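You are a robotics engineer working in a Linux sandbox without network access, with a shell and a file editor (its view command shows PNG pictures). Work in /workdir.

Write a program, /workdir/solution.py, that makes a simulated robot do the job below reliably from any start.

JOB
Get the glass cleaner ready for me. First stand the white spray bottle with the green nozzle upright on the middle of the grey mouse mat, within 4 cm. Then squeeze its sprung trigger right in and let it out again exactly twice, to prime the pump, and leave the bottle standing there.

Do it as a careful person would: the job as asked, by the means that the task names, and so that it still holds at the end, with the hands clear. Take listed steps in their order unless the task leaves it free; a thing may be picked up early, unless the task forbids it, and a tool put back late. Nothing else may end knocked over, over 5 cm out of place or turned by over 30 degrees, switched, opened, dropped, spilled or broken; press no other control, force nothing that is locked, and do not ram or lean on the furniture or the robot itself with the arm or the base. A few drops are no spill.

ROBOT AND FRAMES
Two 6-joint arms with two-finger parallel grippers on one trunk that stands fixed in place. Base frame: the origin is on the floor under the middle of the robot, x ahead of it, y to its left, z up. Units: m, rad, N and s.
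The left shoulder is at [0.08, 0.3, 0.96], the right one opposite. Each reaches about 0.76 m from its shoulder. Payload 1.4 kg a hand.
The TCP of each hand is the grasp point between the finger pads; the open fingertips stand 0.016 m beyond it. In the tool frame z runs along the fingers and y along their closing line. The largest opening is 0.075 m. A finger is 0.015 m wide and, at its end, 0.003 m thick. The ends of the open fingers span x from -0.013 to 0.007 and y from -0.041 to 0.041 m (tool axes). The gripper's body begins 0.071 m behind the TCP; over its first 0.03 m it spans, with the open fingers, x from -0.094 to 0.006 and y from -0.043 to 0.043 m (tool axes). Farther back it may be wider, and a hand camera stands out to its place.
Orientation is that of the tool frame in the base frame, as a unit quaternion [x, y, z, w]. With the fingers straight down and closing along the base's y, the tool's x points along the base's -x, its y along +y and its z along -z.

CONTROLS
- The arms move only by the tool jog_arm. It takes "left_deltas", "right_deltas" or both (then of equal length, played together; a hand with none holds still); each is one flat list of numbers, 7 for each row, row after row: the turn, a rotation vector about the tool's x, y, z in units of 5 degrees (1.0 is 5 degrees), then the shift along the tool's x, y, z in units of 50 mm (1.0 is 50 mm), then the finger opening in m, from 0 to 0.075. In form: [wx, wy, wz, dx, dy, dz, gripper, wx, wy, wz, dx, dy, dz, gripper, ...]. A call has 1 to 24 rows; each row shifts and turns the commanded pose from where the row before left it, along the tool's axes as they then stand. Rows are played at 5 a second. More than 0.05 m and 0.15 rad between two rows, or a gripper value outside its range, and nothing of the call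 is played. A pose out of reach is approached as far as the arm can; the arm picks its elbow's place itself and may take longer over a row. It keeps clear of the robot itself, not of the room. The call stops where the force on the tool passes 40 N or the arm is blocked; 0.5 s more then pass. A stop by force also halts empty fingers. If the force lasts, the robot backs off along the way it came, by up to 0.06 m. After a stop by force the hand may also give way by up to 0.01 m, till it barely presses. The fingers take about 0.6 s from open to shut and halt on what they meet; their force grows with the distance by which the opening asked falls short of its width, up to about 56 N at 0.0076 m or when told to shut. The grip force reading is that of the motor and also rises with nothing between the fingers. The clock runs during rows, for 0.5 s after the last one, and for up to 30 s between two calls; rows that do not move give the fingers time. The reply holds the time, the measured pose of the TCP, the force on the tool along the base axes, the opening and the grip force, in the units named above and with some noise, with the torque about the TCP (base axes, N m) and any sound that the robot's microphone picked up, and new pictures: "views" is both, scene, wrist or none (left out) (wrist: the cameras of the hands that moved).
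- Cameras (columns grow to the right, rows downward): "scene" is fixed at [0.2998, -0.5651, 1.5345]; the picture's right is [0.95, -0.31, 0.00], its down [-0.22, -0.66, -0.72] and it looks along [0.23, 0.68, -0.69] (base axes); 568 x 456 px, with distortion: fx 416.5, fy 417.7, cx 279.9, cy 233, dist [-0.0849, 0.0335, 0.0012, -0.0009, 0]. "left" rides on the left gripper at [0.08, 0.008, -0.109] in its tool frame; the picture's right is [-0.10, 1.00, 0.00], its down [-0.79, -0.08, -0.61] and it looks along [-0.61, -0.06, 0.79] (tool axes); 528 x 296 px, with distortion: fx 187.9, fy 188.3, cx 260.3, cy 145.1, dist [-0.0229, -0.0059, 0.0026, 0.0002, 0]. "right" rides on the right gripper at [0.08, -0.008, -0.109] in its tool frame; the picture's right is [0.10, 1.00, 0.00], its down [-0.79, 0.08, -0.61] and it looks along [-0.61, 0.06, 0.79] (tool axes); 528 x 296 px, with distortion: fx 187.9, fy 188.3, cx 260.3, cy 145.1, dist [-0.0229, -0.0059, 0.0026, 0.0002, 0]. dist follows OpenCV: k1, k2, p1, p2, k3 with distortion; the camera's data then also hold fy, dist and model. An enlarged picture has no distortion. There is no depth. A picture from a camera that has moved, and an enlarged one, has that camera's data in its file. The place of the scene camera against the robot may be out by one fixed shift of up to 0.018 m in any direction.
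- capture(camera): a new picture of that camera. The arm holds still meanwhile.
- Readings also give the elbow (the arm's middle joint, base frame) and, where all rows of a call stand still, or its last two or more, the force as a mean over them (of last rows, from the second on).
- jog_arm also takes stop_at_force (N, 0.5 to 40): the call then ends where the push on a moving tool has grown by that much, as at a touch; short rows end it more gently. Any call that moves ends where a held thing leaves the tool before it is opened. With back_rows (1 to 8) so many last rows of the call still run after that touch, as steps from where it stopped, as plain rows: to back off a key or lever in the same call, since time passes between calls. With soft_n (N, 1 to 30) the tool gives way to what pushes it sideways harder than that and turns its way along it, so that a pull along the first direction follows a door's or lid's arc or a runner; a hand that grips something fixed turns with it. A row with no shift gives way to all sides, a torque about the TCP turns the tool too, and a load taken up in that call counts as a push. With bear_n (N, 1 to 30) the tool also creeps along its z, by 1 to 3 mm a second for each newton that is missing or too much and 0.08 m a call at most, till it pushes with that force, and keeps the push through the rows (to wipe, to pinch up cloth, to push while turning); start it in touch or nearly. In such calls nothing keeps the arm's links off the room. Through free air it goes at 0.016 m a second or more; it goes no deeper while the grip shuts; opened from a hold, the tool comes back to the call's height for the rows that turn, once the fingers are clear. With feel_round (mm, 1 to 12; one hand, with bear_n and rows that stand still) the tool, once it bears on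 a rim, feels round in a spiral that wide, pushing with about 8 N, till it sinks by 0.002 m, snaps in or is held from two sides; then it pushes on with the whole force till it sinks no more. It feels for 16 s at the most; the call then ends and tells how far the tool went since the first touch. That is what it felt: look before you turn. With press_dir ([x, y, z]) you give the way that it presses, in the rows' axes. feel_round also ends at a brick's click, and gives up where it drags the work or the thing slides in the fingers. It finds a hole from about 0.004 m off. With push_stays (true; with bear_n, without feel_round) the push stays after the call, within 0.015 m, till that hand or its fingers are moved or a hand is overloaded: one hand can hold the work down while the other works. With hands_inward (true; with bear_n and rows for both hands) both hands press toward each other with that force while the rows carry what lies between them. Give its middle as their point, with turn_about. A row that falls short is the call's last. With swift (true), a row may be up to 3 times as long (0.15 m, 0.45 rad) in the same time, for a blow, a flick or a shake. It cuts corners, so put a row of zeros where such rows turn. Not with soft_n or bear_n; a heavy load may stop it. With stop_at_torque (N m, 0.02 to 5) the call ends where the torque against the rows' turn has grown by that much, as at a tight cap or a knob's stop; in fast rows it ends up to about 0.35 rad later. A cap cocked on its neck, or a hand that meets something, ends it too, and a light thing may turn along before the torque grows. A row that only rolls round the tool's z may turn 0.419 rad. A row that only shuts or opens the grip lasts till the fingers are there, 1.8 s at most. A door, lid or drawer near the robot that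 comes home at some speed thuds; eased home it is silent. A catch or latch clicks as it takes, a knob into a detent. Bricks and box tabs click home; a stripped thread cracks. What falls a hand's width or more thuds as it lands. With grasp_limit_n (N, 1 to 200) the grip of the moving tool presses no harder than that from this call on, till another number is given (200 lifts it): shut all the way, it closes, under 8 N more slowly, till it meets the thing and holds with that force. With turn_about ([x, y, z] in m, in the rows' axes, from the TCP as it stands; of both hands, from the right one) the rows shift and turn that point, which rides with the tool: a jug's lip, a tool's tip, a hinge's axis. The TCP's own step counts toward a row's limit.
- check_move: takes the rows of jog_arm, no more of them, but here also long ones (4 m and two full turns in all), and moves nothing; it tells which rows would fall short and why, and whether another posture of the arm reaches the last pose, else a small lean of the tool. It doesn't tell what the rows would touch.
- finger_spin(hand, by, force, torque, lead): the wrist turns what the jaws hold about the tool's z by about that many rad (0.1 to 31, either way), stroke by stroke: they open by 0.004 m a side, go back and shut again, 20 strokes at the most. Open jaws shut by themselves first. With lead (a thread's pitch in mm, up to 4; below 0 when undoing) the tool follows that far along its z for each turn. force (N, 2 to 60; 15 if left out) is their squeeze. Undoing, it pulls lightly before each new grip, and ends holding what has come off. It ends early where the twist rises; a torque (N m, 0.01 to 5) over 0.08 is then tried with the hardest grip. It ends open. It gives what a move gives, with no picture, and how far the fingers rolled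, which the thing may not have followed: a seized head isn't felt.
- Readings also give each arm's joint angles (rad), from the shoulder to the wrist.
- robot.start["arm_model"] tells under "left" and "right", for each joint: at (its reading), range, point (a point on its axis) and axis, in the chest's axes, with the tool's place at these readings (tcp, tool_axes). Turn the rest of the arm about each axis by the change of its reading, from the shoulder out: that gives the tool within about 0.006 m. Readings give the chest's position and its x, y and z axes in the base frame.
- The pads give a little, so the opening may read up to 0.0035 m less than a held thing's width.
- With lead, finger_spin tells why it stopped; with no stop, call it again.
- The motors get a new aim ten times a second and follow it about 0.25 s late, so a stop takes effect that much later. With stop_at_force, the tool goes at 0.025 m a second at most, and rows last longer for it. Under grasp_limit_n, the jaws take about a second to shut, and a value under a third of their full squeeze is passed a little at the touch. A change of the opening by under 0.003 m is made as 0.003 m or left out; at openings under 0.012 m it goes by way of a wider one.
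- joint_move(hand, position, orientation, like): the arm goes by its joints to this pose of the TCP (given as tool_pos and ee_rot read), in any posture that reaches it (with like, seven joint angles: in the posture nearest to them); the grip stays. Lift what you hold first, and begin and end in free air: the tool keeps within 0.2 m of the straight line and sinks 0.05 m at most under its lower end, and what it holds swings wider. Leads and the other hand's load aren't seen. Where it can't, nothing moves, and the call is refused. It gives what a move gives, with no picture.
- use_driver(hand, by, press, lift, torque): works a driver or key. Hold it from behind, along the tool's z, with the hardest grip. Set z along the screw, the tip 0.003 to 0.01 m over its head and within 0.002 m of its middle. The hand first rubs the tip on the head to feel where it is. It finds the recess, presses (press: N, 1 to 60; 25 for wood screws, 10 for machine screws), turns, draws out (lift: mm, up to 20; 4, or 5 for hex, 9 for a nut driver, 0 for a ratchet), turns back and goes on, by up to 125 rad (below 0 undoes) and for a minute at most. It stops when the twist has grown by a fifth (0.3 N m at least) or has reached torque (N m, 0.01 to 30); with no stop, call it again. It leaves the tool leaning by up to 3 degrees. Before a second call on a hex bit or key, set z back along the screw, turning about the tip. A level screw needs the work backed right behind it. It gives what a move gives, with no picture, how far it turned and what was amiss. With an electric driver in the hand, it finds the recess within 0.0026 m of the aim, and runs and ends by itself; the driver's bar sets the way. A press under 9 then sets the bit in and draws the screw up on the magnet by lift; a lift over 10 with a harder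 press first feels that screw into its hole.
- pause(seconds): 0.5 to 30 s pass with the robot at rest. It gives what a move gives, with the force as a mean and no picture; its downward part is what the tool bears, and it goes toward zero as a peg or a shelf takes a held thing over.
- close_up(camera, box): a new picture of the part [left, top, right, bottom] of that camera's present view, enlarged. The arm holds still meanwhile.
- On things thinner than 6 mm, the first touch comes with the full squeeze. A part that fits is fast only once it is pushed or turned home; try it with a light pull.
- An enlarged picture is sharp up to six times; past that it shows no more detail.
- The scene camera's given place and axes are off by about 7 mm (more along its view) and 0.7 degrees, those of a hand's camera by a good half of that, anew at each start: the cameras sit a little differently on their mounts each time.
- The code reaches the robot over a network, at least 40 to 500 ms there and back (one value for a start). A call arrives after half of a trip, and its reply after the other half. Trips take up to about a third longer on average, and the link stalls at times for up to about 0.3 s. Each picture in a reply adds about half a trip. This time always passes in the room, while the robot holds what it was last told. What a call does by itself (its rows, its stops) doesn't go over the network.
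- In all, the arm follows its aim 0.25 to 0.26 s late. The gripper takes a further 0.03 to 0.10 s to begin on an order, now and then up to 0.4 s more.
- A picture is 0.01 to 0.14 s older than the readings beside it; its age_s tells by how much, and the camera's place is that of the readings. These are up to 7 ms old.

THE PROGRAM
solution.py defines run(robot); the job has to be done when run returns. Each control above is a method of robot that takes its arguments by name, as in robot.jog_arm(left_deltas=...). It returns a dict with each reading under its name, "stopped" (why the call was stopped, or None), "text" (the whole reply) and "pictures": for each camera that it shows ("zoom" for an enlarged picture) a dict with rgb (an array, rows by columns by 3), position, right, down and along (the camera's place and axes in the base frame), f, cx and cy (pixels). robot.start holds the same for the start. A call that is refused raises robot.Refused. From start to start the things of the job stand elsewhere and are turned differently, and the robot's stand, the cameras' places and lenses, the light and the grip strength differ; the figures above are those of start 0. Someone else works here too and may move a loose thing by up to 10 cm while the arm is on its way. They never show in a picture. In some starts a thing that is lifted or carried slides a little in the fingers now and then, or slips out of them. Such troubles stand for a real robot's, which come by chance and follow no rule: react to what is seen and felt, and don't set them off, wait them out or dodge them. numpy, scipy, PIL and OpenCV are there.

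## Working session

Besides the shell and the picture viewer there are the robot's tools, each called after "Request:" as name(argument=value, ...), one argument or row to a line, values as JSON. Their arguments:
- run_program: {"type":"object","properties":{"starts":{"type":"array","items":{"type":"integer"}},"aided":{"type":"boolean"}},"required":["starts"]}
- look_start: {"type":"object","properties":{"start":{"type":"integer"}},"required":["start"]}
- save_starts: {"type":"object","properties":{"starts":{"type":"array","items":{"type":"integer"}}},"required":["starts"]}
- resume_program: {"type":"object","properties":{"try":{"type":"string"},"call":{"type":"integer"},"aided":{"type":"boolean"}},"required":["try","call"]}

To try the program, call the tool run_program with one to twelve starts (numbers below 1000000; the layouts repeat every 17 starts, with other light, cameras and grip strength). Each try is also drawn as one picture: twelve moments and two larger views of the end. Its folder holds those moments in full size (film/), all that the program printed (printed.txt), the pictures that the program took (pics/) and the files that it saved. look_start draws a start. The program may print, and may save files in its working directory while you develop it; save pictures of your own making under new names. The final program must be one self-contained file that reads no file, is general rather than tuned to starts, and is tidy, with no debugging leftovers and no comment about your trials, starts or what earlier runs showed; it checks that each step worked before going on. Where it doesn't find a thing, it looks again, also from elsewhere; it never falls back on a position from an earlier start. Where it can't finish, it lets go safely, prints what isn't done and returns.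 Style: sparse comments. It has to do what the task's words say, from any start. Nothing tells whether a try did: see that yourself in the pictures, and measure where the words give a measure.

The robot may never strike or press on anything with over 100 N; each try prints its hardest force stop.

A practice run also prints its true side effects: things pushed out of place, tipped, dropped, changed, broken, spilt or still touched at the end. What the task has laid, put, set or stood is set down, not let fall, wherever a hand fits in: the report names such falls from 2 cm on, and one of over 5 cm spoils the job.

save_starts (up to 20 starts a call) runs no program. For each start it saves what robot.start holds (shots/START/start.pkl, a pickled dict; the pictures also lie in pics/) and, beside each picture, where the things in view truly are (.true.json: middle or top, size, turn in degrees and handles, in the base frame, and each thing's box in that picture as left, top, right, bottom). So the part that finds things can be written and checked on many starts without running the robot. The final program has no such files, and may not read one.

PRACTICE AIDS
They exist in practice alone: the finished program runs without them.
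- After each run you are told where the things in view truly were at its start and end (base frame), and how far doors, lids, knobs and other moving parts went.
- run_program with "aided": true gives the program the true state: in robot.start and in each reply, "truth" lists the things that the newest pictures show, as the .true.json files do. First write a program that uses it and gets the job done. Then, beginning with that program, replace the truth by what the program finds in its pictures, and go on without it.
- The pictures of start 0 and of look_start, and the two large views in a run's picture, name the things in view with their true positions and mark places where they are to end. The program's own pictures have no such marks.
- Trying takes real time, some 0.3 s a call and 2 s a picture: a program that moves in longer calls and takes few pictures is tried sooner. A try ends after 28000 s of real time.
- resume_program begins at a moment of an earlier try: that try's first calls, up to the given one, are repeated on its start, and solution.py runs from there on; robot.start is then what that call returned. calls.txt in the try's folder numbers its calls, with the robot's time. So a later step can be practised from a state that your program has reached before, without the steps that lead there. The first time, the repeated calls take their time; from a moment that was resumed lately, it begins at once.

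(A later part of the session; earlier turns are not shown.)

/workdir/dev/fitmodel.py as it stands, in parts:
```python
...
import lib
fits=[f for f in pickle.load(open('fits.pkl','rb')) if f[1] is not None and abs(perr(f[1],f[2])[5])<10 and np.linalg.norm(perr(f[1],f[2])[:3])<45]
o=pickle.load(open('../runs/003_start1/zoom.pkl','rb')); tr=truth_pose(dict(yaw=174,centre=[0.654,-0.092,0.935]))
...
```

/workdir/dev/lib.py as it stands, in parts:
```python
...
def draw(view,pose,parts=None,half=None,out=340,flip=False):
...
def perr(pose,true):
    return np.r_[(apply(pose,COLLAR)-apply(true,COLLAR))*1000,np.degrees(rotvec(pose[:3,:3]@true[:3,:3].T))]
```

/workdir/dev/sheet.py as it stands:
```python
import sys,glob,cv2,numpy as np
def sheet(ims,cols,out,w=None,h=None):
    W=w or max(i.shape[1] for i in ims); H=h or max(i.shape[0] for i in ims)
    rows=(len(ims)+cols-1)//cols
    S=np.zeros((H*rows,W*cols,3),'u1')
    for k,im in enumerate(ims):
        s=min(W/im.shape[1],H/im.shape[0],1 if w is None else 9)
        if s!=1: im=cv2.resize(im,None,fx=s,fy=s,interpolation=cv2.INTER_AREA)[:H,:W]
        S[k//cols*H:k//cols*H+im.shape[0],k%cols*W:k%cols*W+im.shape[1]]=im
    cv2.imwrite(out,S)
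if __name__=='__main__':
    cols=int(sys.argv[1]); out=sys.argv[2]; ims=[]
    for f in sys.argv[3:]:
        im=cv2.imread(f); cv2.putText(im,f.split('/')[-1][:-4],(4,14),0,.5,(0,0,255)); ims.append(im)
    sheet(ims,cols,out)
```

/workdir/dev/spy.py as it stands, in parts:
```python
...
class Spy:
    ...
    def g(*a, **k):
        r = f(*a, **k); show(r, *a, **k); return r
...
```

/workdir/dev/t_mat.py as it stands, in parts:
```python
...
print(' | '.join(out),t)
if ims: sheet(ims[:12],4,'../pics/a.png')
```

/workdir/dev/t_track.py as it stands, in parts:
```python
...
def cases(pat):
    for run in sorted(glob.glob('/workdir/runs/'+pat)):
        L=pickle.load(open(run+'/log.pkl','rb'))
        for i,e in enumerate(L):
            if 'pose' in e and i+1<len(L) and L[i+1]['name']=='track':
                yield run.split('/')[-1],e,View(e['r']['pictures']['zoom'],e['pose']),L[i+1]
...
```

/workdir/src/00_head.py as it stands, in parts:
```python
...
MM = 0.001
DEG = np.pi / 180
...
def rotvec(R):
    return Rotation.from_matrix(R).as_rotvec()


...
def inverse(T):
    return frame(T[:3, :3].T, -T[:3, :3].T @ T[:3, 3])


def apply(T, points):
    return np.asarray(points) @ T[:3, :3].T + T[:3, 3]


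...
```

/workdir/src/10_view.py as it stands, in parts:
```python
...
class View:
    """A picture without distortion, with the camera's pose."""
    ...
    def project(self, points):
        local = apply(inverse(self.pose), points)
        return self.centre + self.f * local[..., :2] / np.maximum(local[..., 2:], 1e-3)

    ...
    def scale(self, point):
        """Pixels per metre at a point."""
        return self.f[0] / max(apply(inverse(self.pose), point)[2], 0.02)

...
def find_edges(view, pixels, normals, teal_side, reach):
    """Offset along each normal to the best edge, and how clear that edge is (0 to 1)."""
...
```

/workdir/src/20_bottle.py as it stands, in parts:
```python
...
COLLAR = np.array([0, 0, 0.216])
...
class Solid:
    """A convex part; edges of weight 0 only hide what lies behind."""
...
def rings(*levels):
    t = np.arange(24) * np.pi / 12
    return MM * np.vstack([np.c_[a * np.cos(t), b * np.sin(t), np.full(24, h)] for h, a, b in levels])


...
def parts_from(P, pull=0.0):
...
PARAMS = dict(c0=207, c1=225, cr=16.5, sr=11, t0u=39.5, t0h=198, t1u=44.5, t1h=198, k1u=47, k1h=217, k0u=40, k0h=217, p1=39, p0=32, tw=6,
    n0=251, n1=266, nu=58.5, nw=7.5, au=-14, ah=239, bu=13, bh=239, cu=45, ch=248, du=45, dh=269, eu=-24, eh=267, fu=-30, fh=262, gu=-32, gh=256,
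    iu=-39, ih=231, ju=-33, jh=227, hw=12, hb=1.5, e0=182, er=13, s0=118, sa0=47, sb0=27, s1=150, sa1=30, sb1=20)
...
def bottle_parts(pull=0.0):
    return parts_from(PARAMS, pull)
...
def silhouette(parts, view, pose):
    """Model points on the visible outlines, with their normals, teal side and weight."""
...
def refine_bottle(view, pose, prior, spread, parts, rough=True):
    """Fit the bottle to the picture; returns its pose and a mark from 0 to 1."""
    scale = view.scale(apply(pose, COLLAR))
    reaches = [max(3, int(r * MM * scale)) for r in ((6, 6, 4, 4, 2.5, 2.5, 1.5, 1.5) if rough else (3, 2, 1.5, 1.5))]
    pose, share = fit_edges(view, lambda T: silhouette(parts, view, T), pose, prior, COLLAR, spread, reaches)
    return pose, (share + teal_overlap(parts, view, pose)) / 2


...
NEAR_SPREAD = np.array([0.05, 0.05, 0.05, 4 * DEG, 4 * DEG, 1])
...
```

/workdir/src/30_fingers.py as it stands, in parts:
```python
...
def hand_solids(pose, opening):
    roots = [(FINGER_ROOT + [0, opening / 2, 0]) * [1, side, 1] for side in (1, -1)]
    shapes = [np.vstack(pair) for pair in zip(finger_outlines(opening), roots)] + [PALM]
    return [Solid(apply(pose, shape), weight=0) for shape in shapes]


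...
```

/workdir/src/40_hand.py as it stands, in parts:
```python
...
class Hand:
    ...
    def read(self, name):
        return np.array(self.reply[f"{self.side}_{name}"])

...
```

View /workdir/pics/a.png

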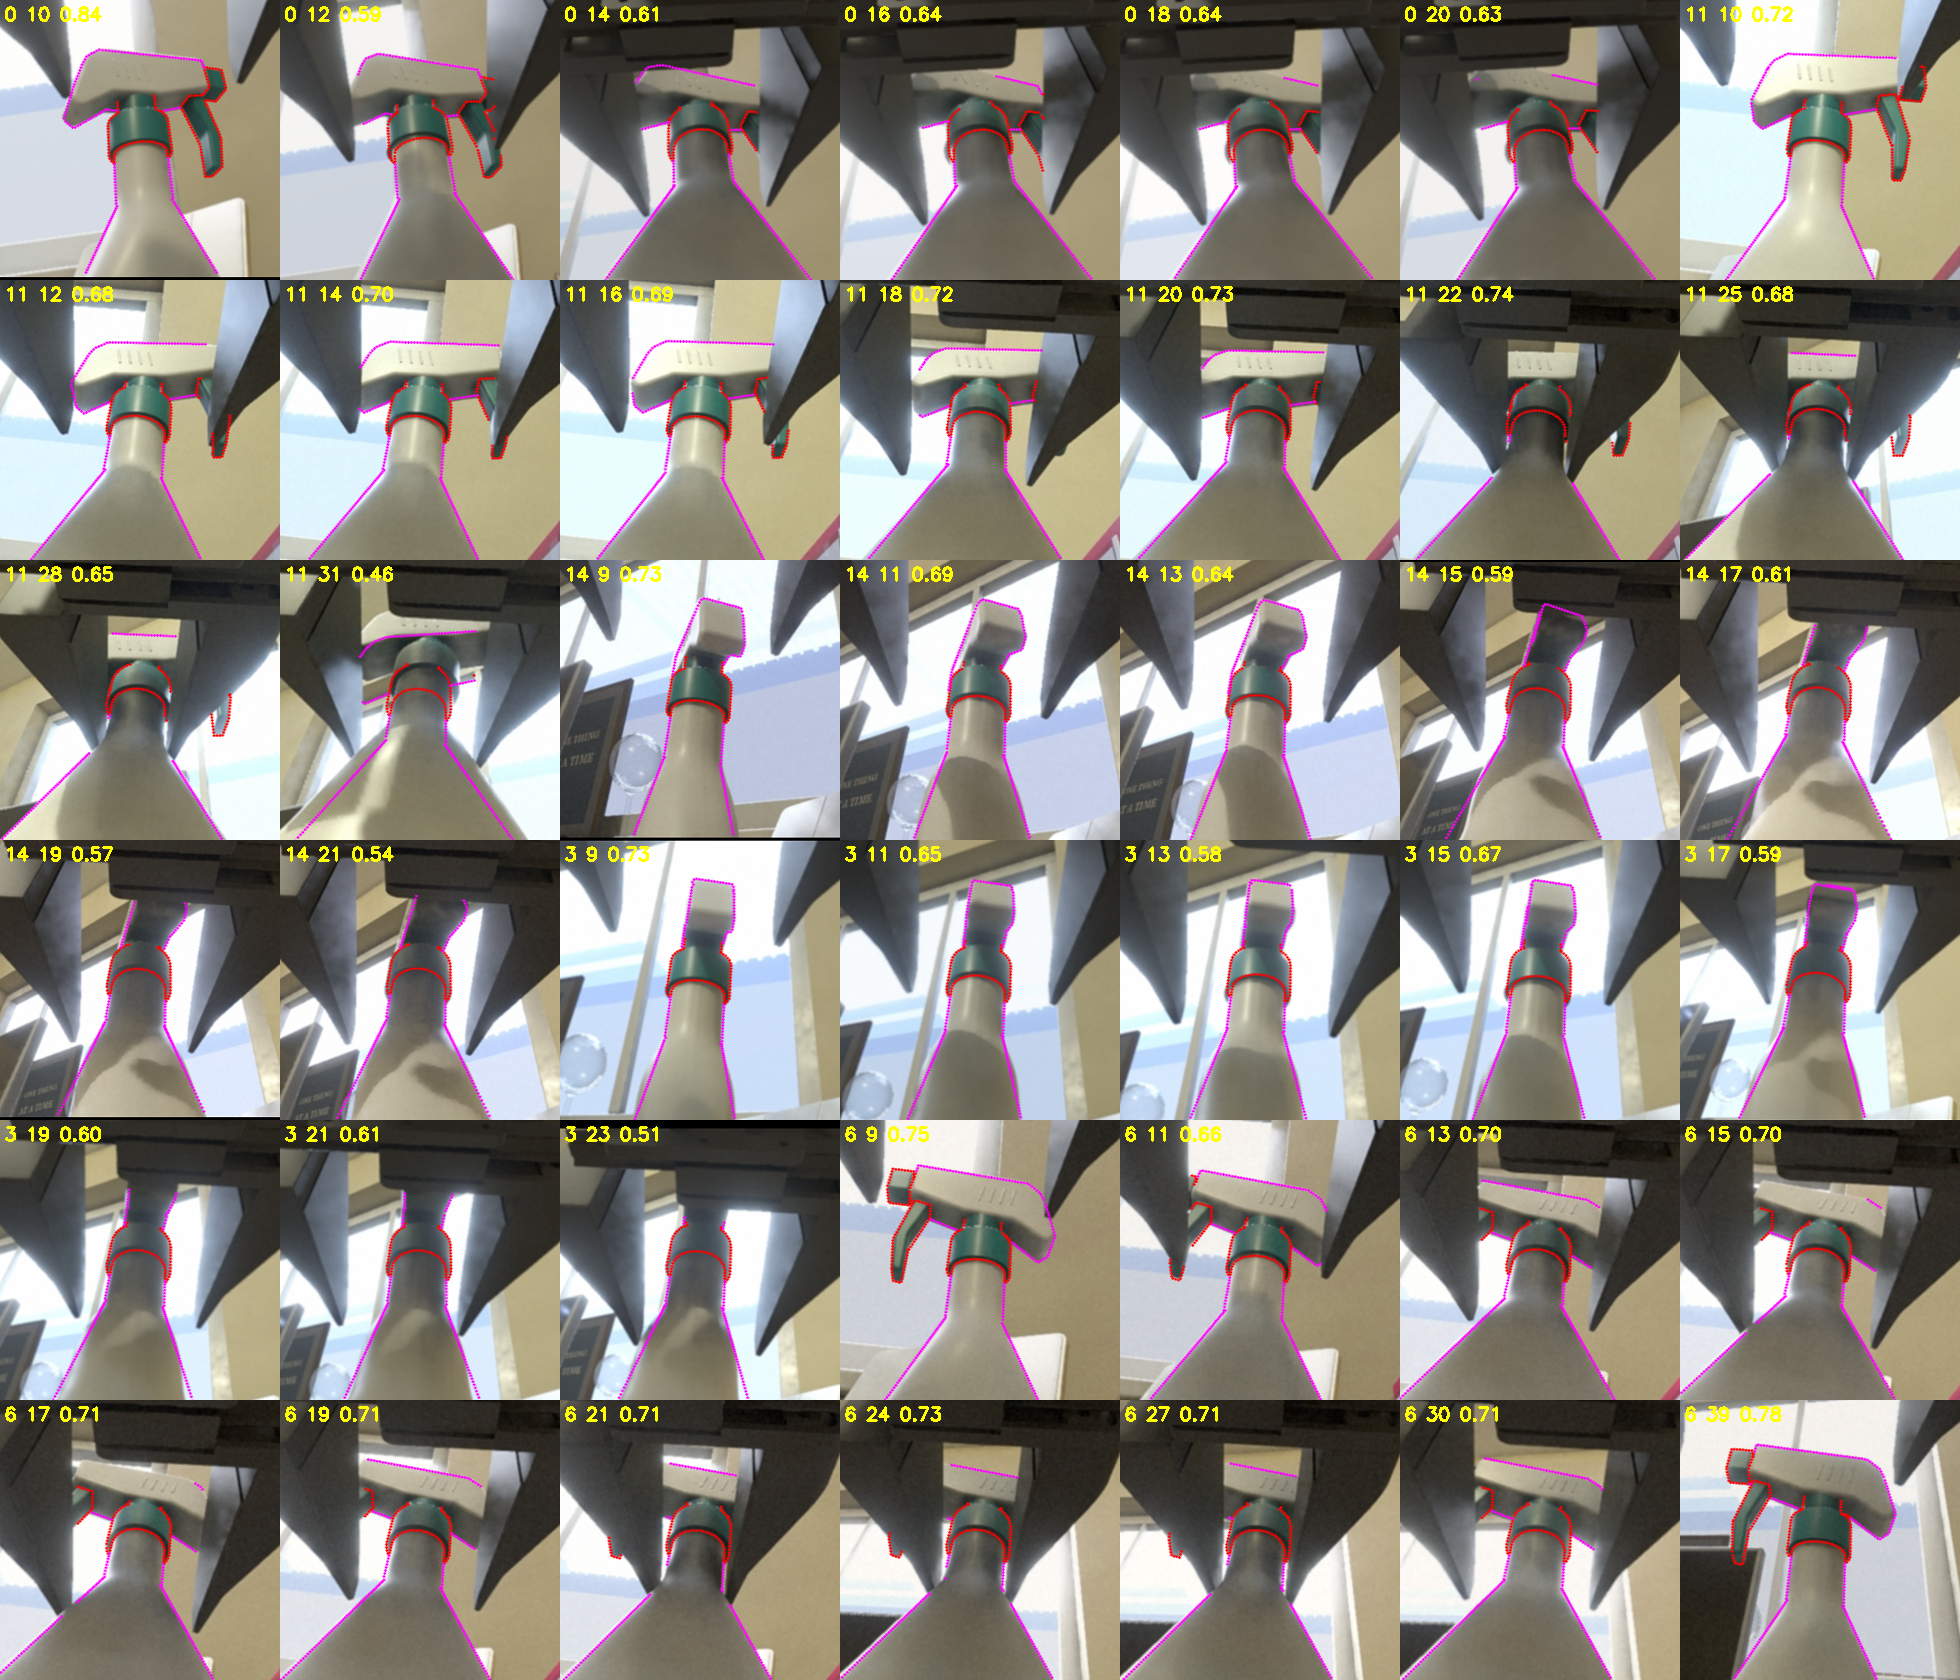

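```bash
cd /workdir/dev && cat > fitmodel2.py <<'E'
from t_track import *
import lib
def rings2(n,*levels):
    t=np.arange(24)*np.pi/12; c,s=np.cos(t),np.sin(t); r=(abs(c)**n+abs(s)**n)**(-1/n)
    return MM*np.vstack([np.c_[a*c*r,b*s*r,np.full(24,h)] for h,a,b in levels])
def parts2(P):
    parts=parts_from(P)[:8]
    sh=np.vstack([rings((P['e0'],P['er'],P['er'])),rings2(P['n2'],(150,P['a2'],P['b2'])),rings2(P['n3'],(135,P['a3'],P['b3'])),rings2(P['n4'],(118,P['a4'],P['b4'])),rings2(P['n5'],(100,P['a5'],P['b5']))])
    return parts+[Solid(sh,weight=.5),Solid(np.vstack([rings2(P['n5'],(100,P['a5'],P['b5']),(0,P['a5'],P['b5']))]),weight=0)]
P={k:v for k,v in PARAMS.items() if k not in('s0','sa0','sb0','s1','sa1','sb1')}
P.update(n2=2.2,a2=28,b2=20,n3=2.4,a3=36,b3=23,n4=2.6,a4=45,b4=26,n5=3,a5=51,b5=28)
if len(sys.argv)>1: P=json.load(open('params2.json'))
D=[]
for f in pickle.load(open('fits.pkl','rb')):
    if f[1] is not None and abs(perr(f[1],f[2])[5])<10 and np.linalg.norm(perr(f[1],f[2])[:3])<45 and f[3]=='near': D.append([View(f[0]),f[1],f[2],np.array([.012]*3+[3*DEG]*3),None,0])
D=D[::2]
for run,e,v,t in cases('01[5-9]*'):
    B=t['prior']; parts=bottle_parts()+hand_solids(inverse(B)@e['hand'],e['w']); T,m=refine_bottle(v,B,B,NEAR_SPREAD,parts)
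    if m>.255: D.append([v,T,T,np.array([.005]*3+[2*DEG]*3),e['hand'],e['w']])
print(len(D))
names=list(P); P0=np.array([P[k] for k in names],float); sig=np.array([.4 if k in('n2','n3','n4','n5') else 3 if k[1:].isdigit() and k[0] in 'ab' else 1 for k in names])
def support(part,view,pose,px,n):
    return ((view.project(apply(pose,part.points))[None]-px[:,None])*n[:,None]).sum(-1).max(1)
for it in range(6):
    parts=parts2(P); pert=[parts2({**P,k:P[k]+.1}) for k in names]
    H=np.diag(sig**-2.); g=(P0-np.array([P[k] for k in names]))/sig**2; rs=[]
    for d in D:
        v,T,pr,spread,hand,wd=d; occ=hand_solids(inverse(T)@hand,wd) if hand is not None else []
        T,mk=refine_bottle(v,T,pr,spread,parts+occ,rough=False); d[1]=T
        pts,n,side,w=silhouette(parts+occ,v,T); px=v.project(apply(T,pts)); sc=v.scale(apply(T,COLLAR))
        off,cl=find_edges(v,px,n,side,max(4,int((4 if it<3 else 2.5)*MM*sc)))
        S=np.array([support(p,v,T,px,n) for p in parts])
        ins=np.array([np.abs((pts@p.planes[:,:3].T+p.planes[:,3]).max(1)) for p in parts])
        own=(np.abs(S)+ins*sc).argmin(0)
        Jp=np.zeros((len(px),len(names)))
        for j,pp in enumerate(pert):
            for a,(p,q) in enumerate(zip(parts,pp)):
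                if p.points.shape!=q.points.shape or not np.allclose(p.points,q.points):
                    m=own==a
                    if m.any(): Jp[m,j]=(support(q,v,T,px[m],n[m])-S[a,m])/.1
        W=apply(T,pts); sl=np.stack([((v.project(W+1e-5*e)-px)*n).sum(1) for e in np.eye(3)],1)/1e-5
        J=np.hstack([sl,np.cross(W-apply(T,COLLAR),sl)])
        ww=.3*cl/(1+(off/((1.5 if it<3 else .7)*MM*sc))**2)
        drift=np.r_[apply(pr,COLLAR)-apply(T,COLLAR),rotvec(pr[:3,:3]@T[:3,:3].T)]
        A=(J.T*ww)@J+np.diag(spread**-2.); B=(J.T*ww)@Jp; ga=(J.T*ww)@off+drift/spread**2
        H+=(Jp.T*ww)@Jp-B.T@np.linalg.solve(A,B); g+=(Jp.T*ww)@off-B.T@np.linalg.solve(A,ga); rs.append(mk)
    for k,val in(('dh',269.7),('cr',16.5),('c0',207.5),('nu',57.8)):
        j=names.index(k); H[j,j]+=1000; g[j]+=1000*(val-P[k])
    d=np.linalg.solve(H+np.diag(.5/sig**2),g)
    for k,x in zip(names,d): P[k]=float(P[k]+x)
    print(it,np.mean(rs),np.abs(d).max())
print({k:round(v,1) for k,v in P.items()}); json.dump(P,open('params2.json','w'))
def dr(d):
    v,T=d[:2]; return draw(v,T,parts2(P)+(hand_solids(inverse(T)@d[4],d[5]) if d[4] is not None else []),flip=True,out=380,half=.12*v.scale(apply(T,COLLAR)))
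sheet([dr(d) for d in D[::len(D)//15]][:15],5,'../pics/a.png')
E
time python3 fitmodel2.py
```

```text
94Traceback (most recent call last):
  File "/workdir/dev/fitmodel2.py", line 25, in <module>
    parts=parts2(P); pert=[parts2({**P,k:P[k]+.1}) for k in names]
  File "/workdir/dev/fitmodel2.py", line 7, in parts2
    parts=parts_from(P)[:8]
          ~~~~~~~~~~^^^
  File "<string>", line 198, in parts_from
KeyError: 's0'

real	0m9.829s
user	0m9.459s
sys	0m0.417s
```

View /workdir/pics/a.png

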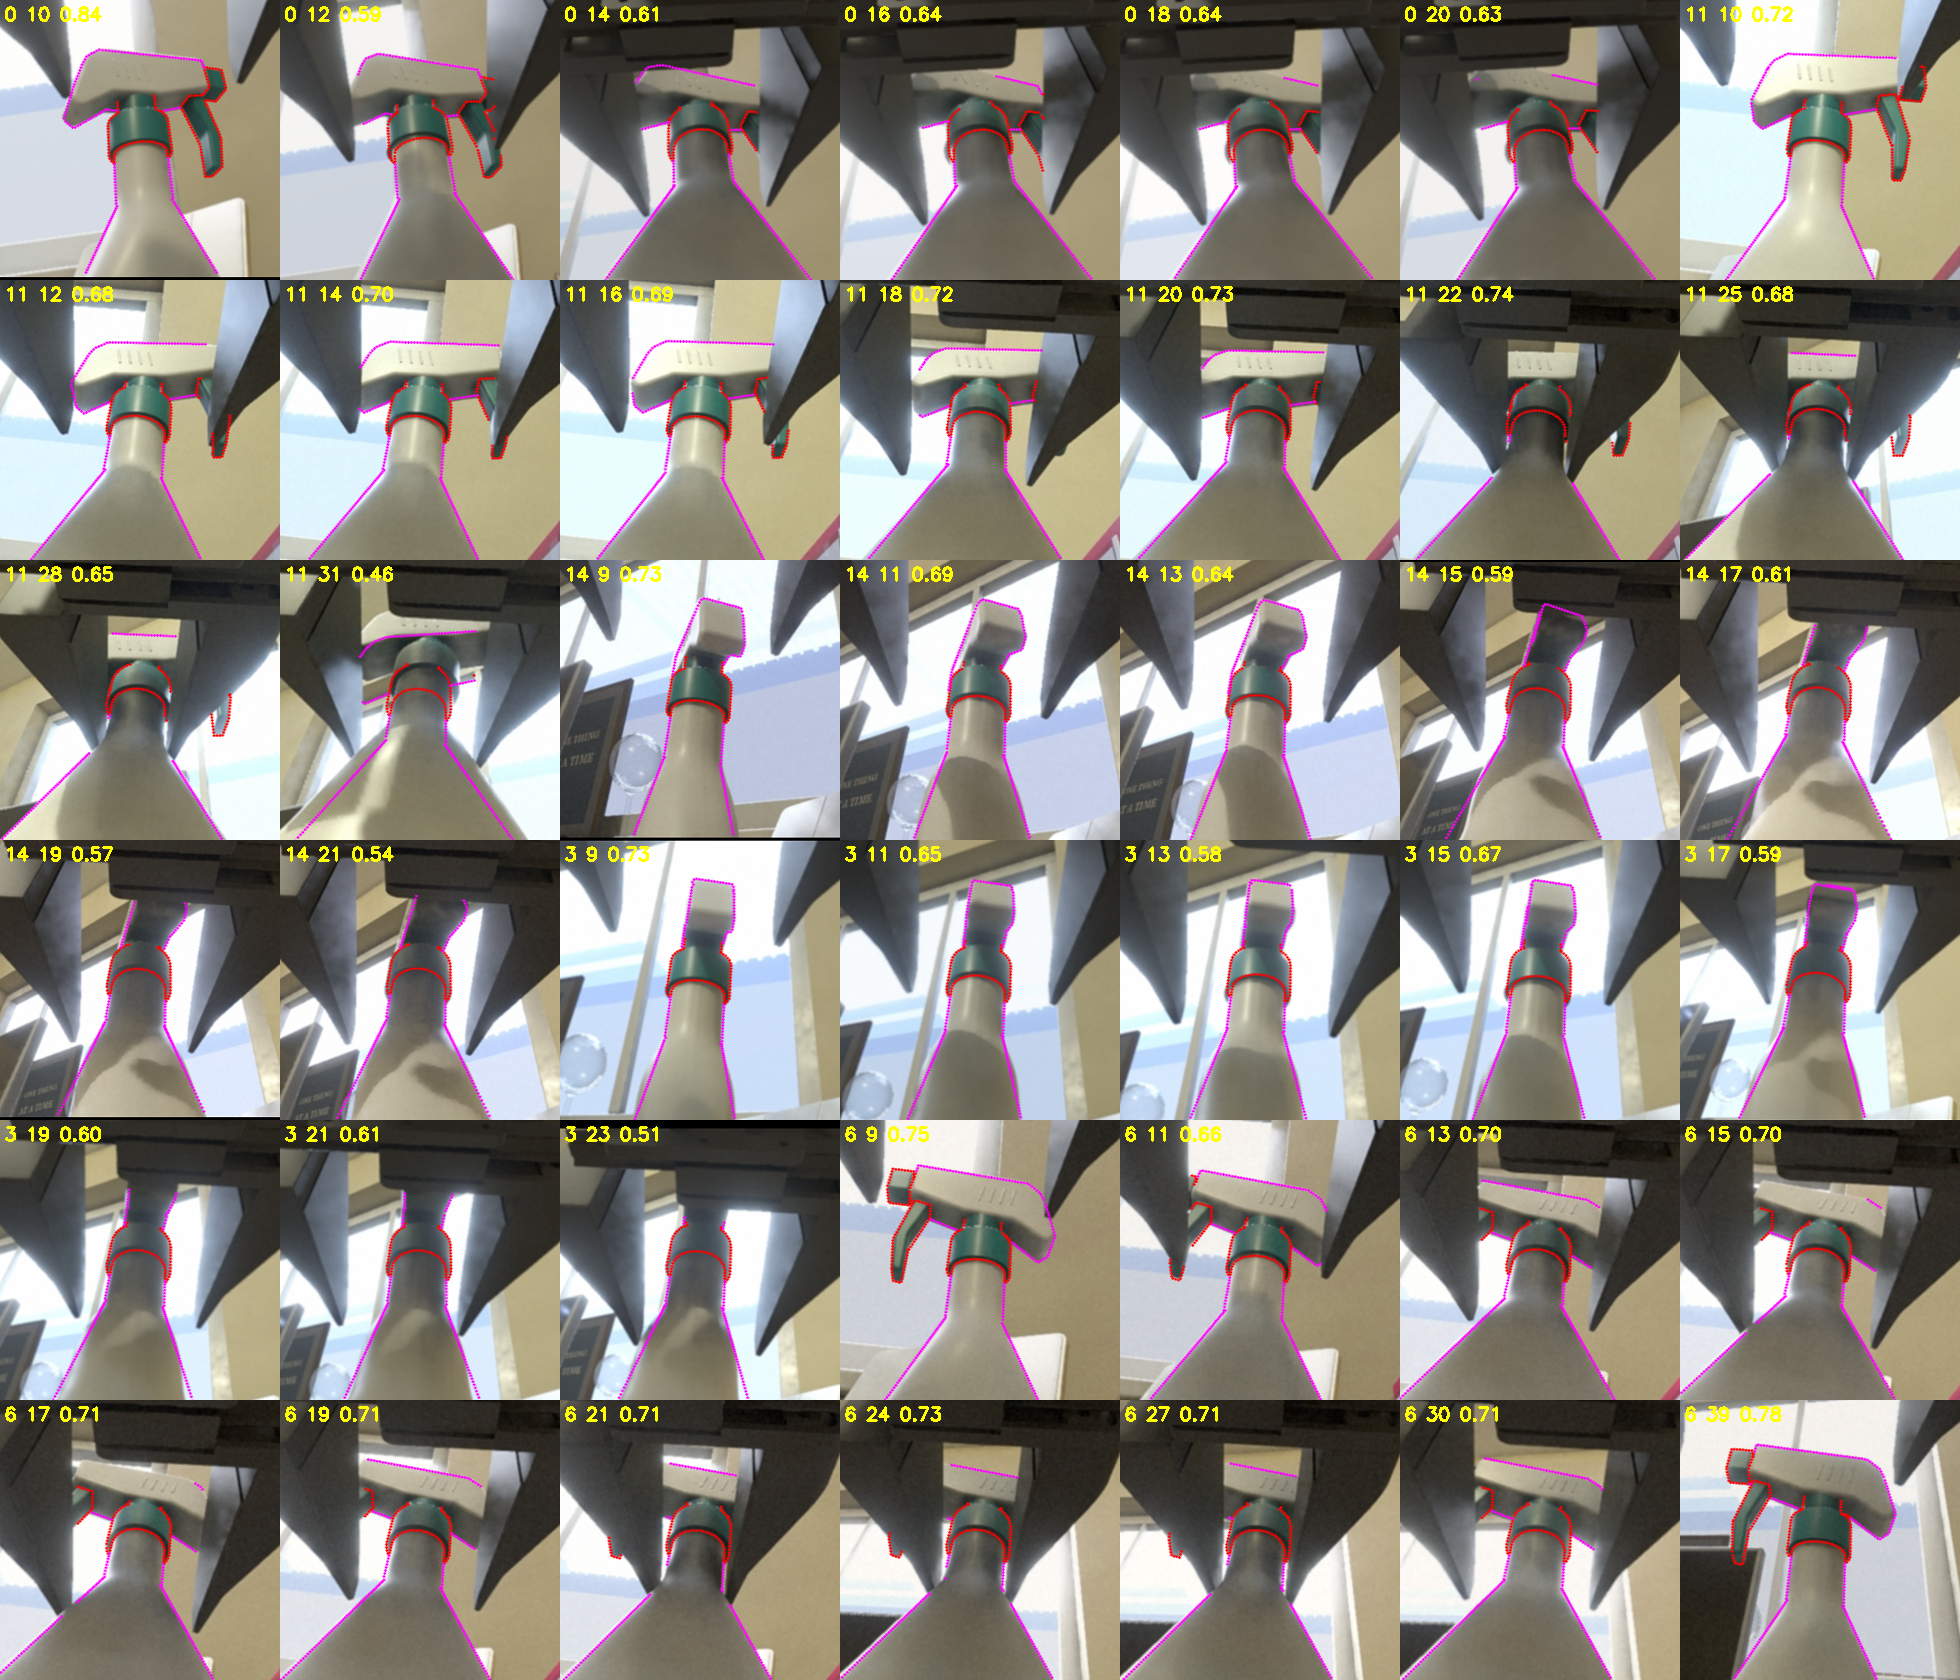

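```bash
cd /workdir/dev && sed -i 's/parts=parts_from(P)\[:8\]/parts=parts_from({**PARAMS,**P})[:8]/' fitmodel2.py && time python3 fitmodel2.py
```

```text
94
0 0.6674539785419505 1.9425788668425905
1 0.6745415102955288 1.0766502809999756
2 0.6701408909259633 1.0154032985985502
3 0.665380628337816 0.5408356505603866
4 0.6663461954957071 0.5388454141560608
5 0.6628088091850515 1.0207179216599278
{'c0': 207.4, 'c1': 225.8, 'cr': 16.5, 'sr': 10.5, 't0u': 39.1, 't0h': 199.7, 't1u': 44.0, 't1h': 200.8, 'k1u': 46.5, 'k1h': 218.5, 'k0u': 39.9, 'k0h': 221.9, 'p1': 40.4, 'p0': 31.0, 'tw': 6.8, 'n0': 252.2, 'n1': 266.9, 'nu': 57.8, 'nw': 7.8, 'au': -15.7, 'ah': 237.5, 'bu': 14.0, 'bh': 239.6, 'cu': 44.5, 'ch': 249.8, 'du': 43.2, 'dh': 269.7, 'eu': -23.5, 'eh': 267.1, 'fu': -32.9, 'fh': 258.2, 'gu': -35.0, 'gh': 251.0, 'iu': -39.5, 'ih': 229.7, 'ju': -34.1, 'jh': 225.1, 'hw': 11.6, 'hb': 0.9, 'e0': 184.8, 'er': 13.6, 'n2': 2.2, 'a2': 27.9, 'b2': 19.9, 'n3': 2.4, 'a3': 36.0, 'b3': 23.0, 'n4': 2.8, 'a4': 44.2, 'b4': 26.3, 'n5': 2.6, 'a5': 51.6, 'b5': 30.2}
real	1m19.510s
user	1m34.962s
sys	0m0.505s
```

View /workdir/pics/a.png

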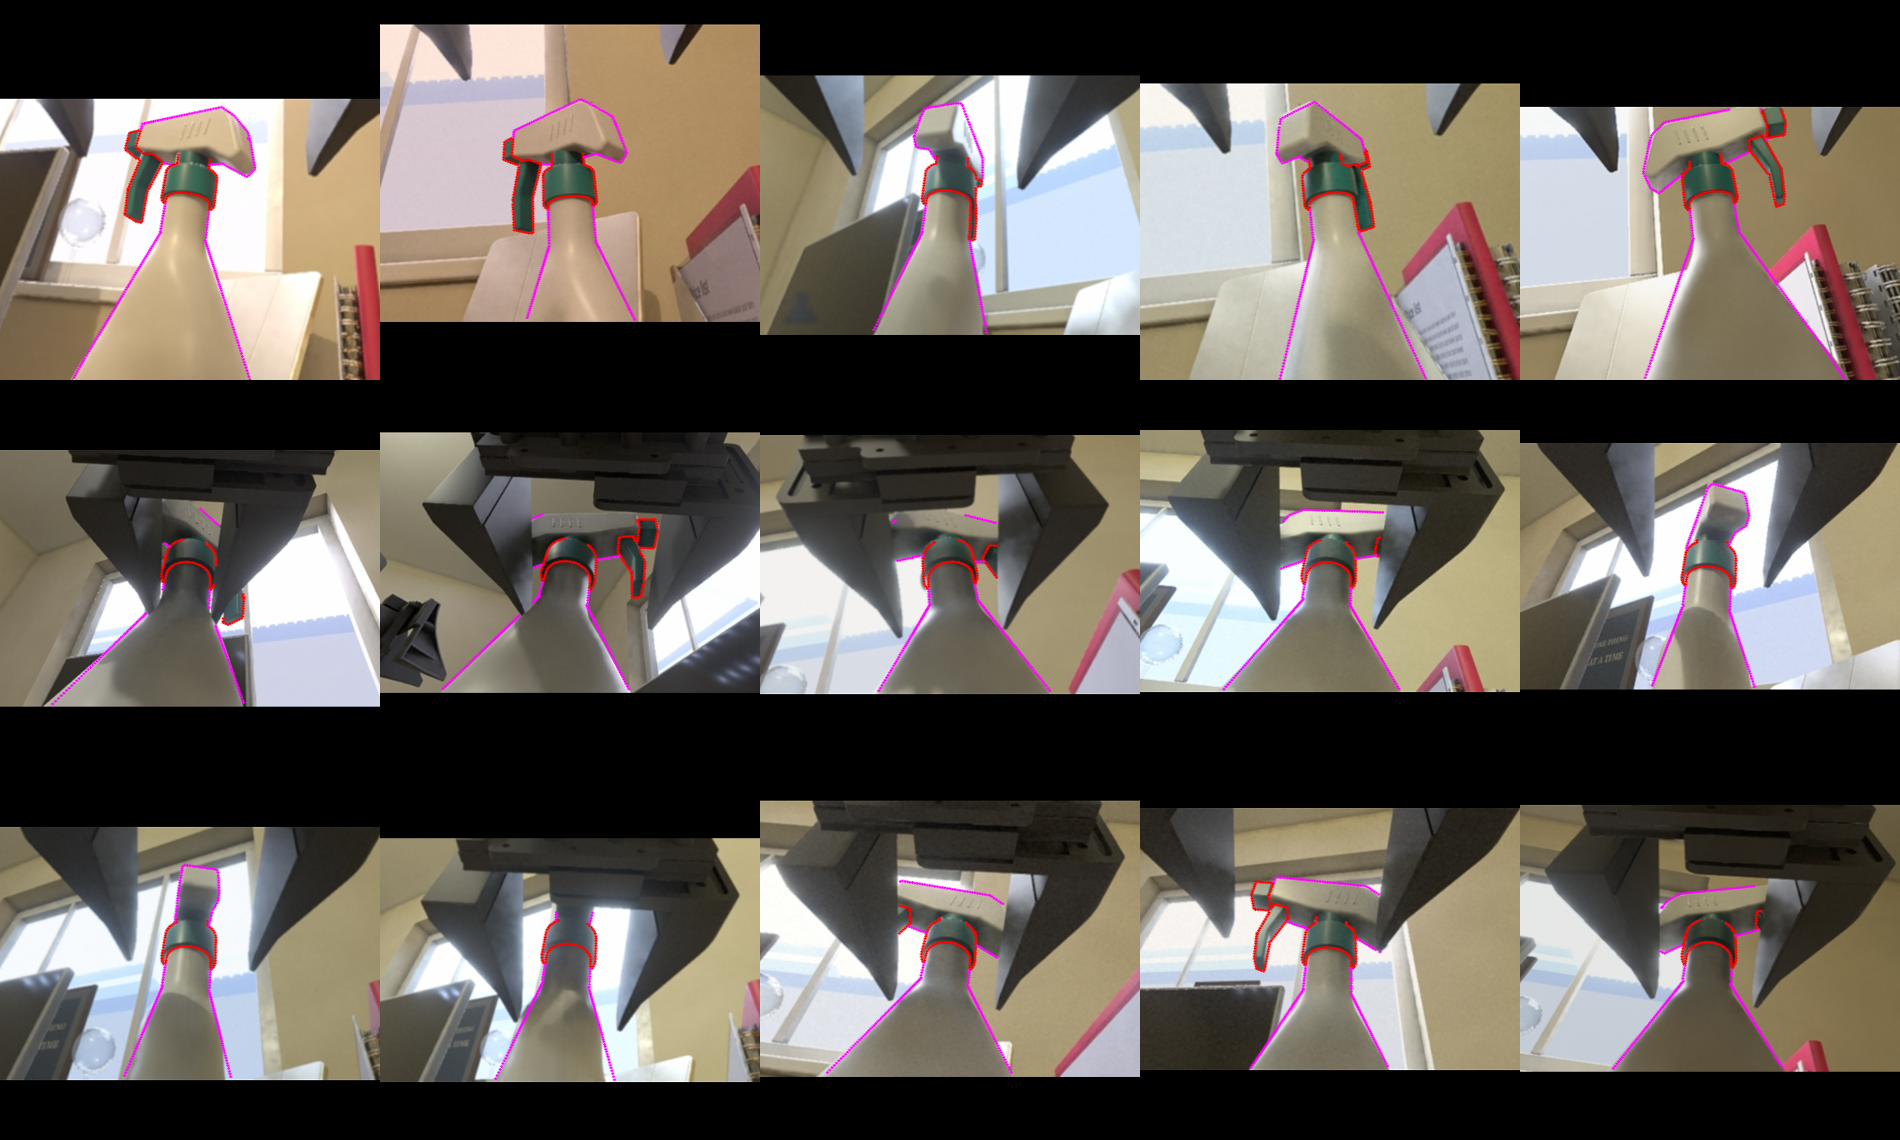

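```bash
cd /workdir/dev && python3 - <<'E'
s=open('fitmodel2.py').read()
a=s.index('def parts2'); b=s.index('if len(sys.argv)>1')
s=s[:a]+'''HS=[188,175,158,140,120,100]
def parts2(P):
    parts=parts_from({**PARAMS,**P,'e0':HS[0]})[:8]
    R=[rings((HS[0],P['er'],P['er']))]+[rings2(P['n%d'%(i+1)],(HS[i],P['a%d'%(i+1)],P['b%d'%(i+1)])) for i in range(1,6)]
    return parts+[Solid(np.vstack(p),weight=.5) for p in zip(R,R[1:])]+[Solid(np.vstack([rings2(P['n6'],(100,P['a6'],P['b6']),(0,P['a6'],P['b6']))]),weight=0)]
P={k:v for k,v in PARAMS.items() if k not in('s0','sa0','sb0','s1','sa1','sb1','e0')}
P.update(n2=2,a2=16.5,b2=15,n3=2.1,a3=24,b3=18.5,n4=2.4,a4=34,b4=23,n5=2.6,a5=45,b5=27,n6=2.8,a6=51,b6=29)
'''+s[b:]
s=s.replace("('n2','n3','n4','n5')","('n2','n3','n4','n5','n6')")
open('fitmodel2.py','w').write(s)
E
time python3 fitmodel2.py
```

```text
94
0 0.6495563871960187 2.4455788169980286
1 0.6717828602403956 0.6548968673310347
2 0.6780456323771613 0.5933393164312318
3 0.6810967704936413 0.4176563611561775
4 0.6833408889173253 0.344489143689152
5 0.685212586130693 0.49383496937343474
{'c0': 207.4, 'c1': 225.8, 'cr': 16.5, 'sr': 10.4, 't0u': 39.3, 't0h': 200.0, 't1u': 44.5, 't1h': 200.6, 'k1u': 46.8, 'k1h': 219.5, 'k0u': 40.5, 'k0h': 221.5, 'p1': 40.3, 'p0': 31.3, 'tw': 6.9, 'n0': 251.8, 'n1': 266.5, 'nu': 57.8, 'nw': 7.9, 'au': -14.8, 'ah': 237.6, 'bu': 15.3, 'bh': 239.6, 'cu': 44.5, 'ch': 249.4, 'du': 42.9, 'dh': 269.7, 'eu': -24.5, 'eh': 265.7, 'fu': -33.1, 'fh': 257.7, 'gu': -35.2, 'gh': 250.3, 'iu': -39.7, 'ih': 229.4, 'ju': -34.4, 'jh': 224.5, 'hw': 11.6, 'hb': 0.7, 'er': 13.7, 'n2': 2.5, 'a2': 14.7, 'b2': 14.1, 'n3': 2.3, 'a3': 24.6, 'b3': 20.5, 'n4': 2.5, 'a4': 33.6, 'b4': 21.3, 'n5': 2.4, 'a5': 45.2, 'b5': 26.8, 'n6': 3.2, 'a6': 51.4, 'b6': 29.1}
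real	1m44.166s
user	2m2.111s
sys	0m0.449s
```

View /workdir/pics/a.png

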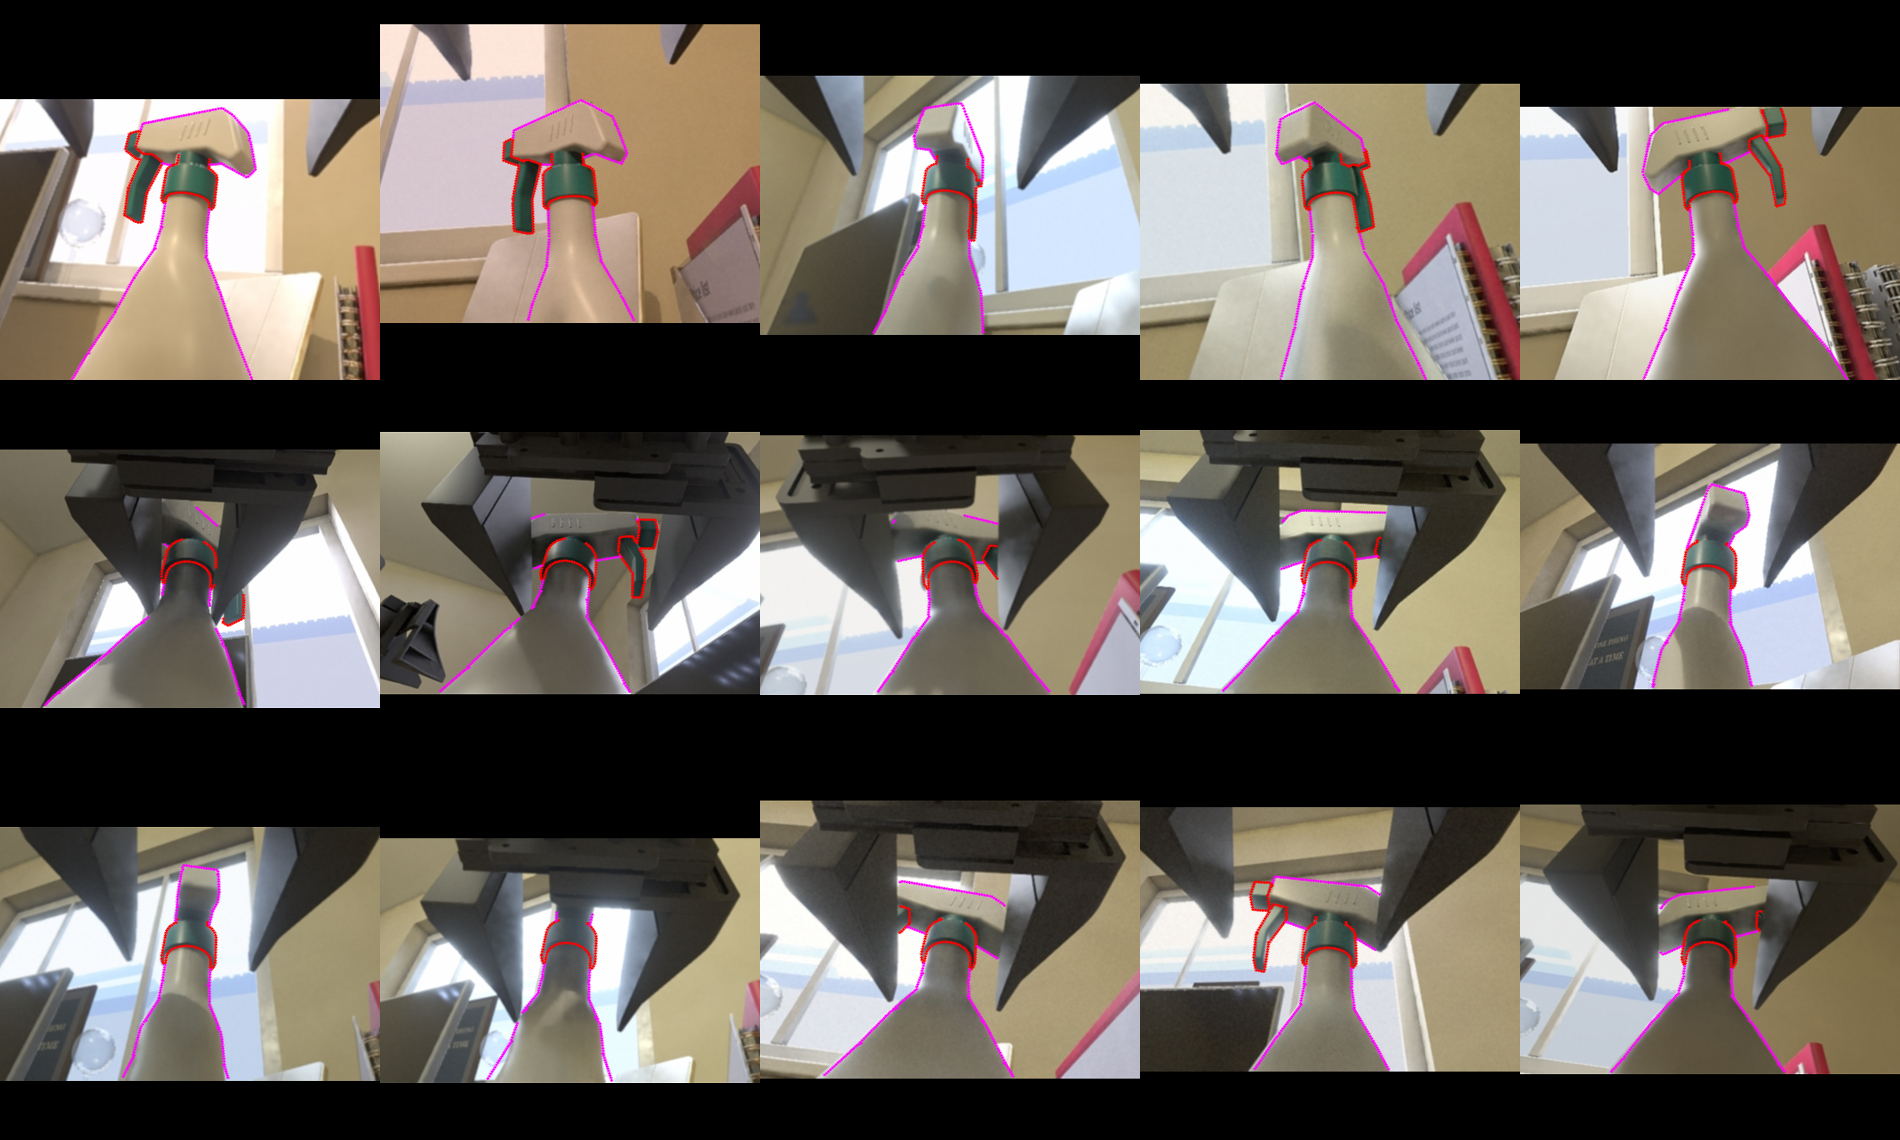

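```bash
cd /workdir/dev && python3 - <<'E'
s=open('fitmodel2.py').read()
a=s.index("        S=np.array([support"); b=s.index("        W=apply(T,pts)")
s=s[:a]+'''        own,A,B,tt=EXTRA[0]; Jp=np.zeros((len(px),len(names)))
        for j,pp in enumerate(pert):
            for a,(p,q) in enumerate(zip(parts,pp)):
                m=own==a
                if m.any() and p.points.shape==q.points.shape and not np.allclose(p.points,q.points):
                    Jp[m,j]=((v.project(apply(T,q.points[A[m]]*(1-tt[m])+q.points[B[m]]*tt[m]))-px[m])*n[m]).sum(1)/.1
'''+s[b:]
s=s.replace("def rings2",'''EXTRA=[0]
src=open('/workdir/src/20_bottle.py').read(); src=src[src.index('def silhouette'):src.index('def head_patch')]
src=src.replace("points, normals, owner = [], [], []","points, normals, owner = [], [], []; A=[];B=[];TT=[]").replace("        owner.append(","        A.append(ring[k]);B.append(ring[k+1]);TT.append(t)\\n        owner.append(").replace("    return points[keep]","    EXTRA[0]=owner[keep],np.concatenate(A)[keep],np.concatenate(B)[keep],np.concatenate(TT)[keep]\\n    return points[keep]")
exec(src)
def rings2''',1)
open('fitmodel2.py','w').write(s)
E
time python3 fitmodel2.py
```

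```text
94
0 0.6495563871960187 1.5801786380870073
1 0.6797318050018347 0.5678854482758816
2 0.6858408661470191 1.2769570816968276
3 0.6881872677948326 0.22404983355744257
4 0.6893605471357116 0.21296107693821373
5 0.6898961933035503 0.20553473153815124
{'c0': 207.4, 'c1': 225.7, 'cr': 16.5, 'sr': 10.5, 't0u': 39.2, 't0h': 199.6, 't1u': 44.3, 't1h': 200.3, 'k1u': 46.9, 'k1h': 219.0, 'k0u': 40.2, 'k0h': 220.7, 'p1': 40.2, 'p0': 31.4, 'tw': 6.8, 'n0': 251.5, 'n1': 266.2, 'nu': 57.8, 'nw': 7.9, 'au': -14.8, 'ah': 237.2, 'bu': 12.0, 'bh': 238.3, 'cu': 44.5, 'ch': 248.7, 'du': 43.3, 'dh': 269.7, 'eu': -23.1, 'eh': 266.2, 'fu': -31.1, 'fh': 260.3, 'gu': -33.4, 'gh': 254.3, 'iu': -39.7, 'ih': 229.5, 'ju': -34.1, 'jh': 224.9, 'hw': 11.6, 'hb': 1.0, 'er': 13.6, 'n2': 2.5, 'a2': 14.8, 'b2': 14.7, 'n3': 2.4, 'a3': 24.1, 'b3': 20.5, 'n4': 2.5, 'a4': 33.8, 'b4': 21.3, 'n5': 2.4, 'a5': 44.3, 'b5': 26.1, 'n6': 3.0, 'a6': 52.8, 'b6': 29.1}
real	1m16.258s
user	1m35.525s
sys	0m0.372s
```

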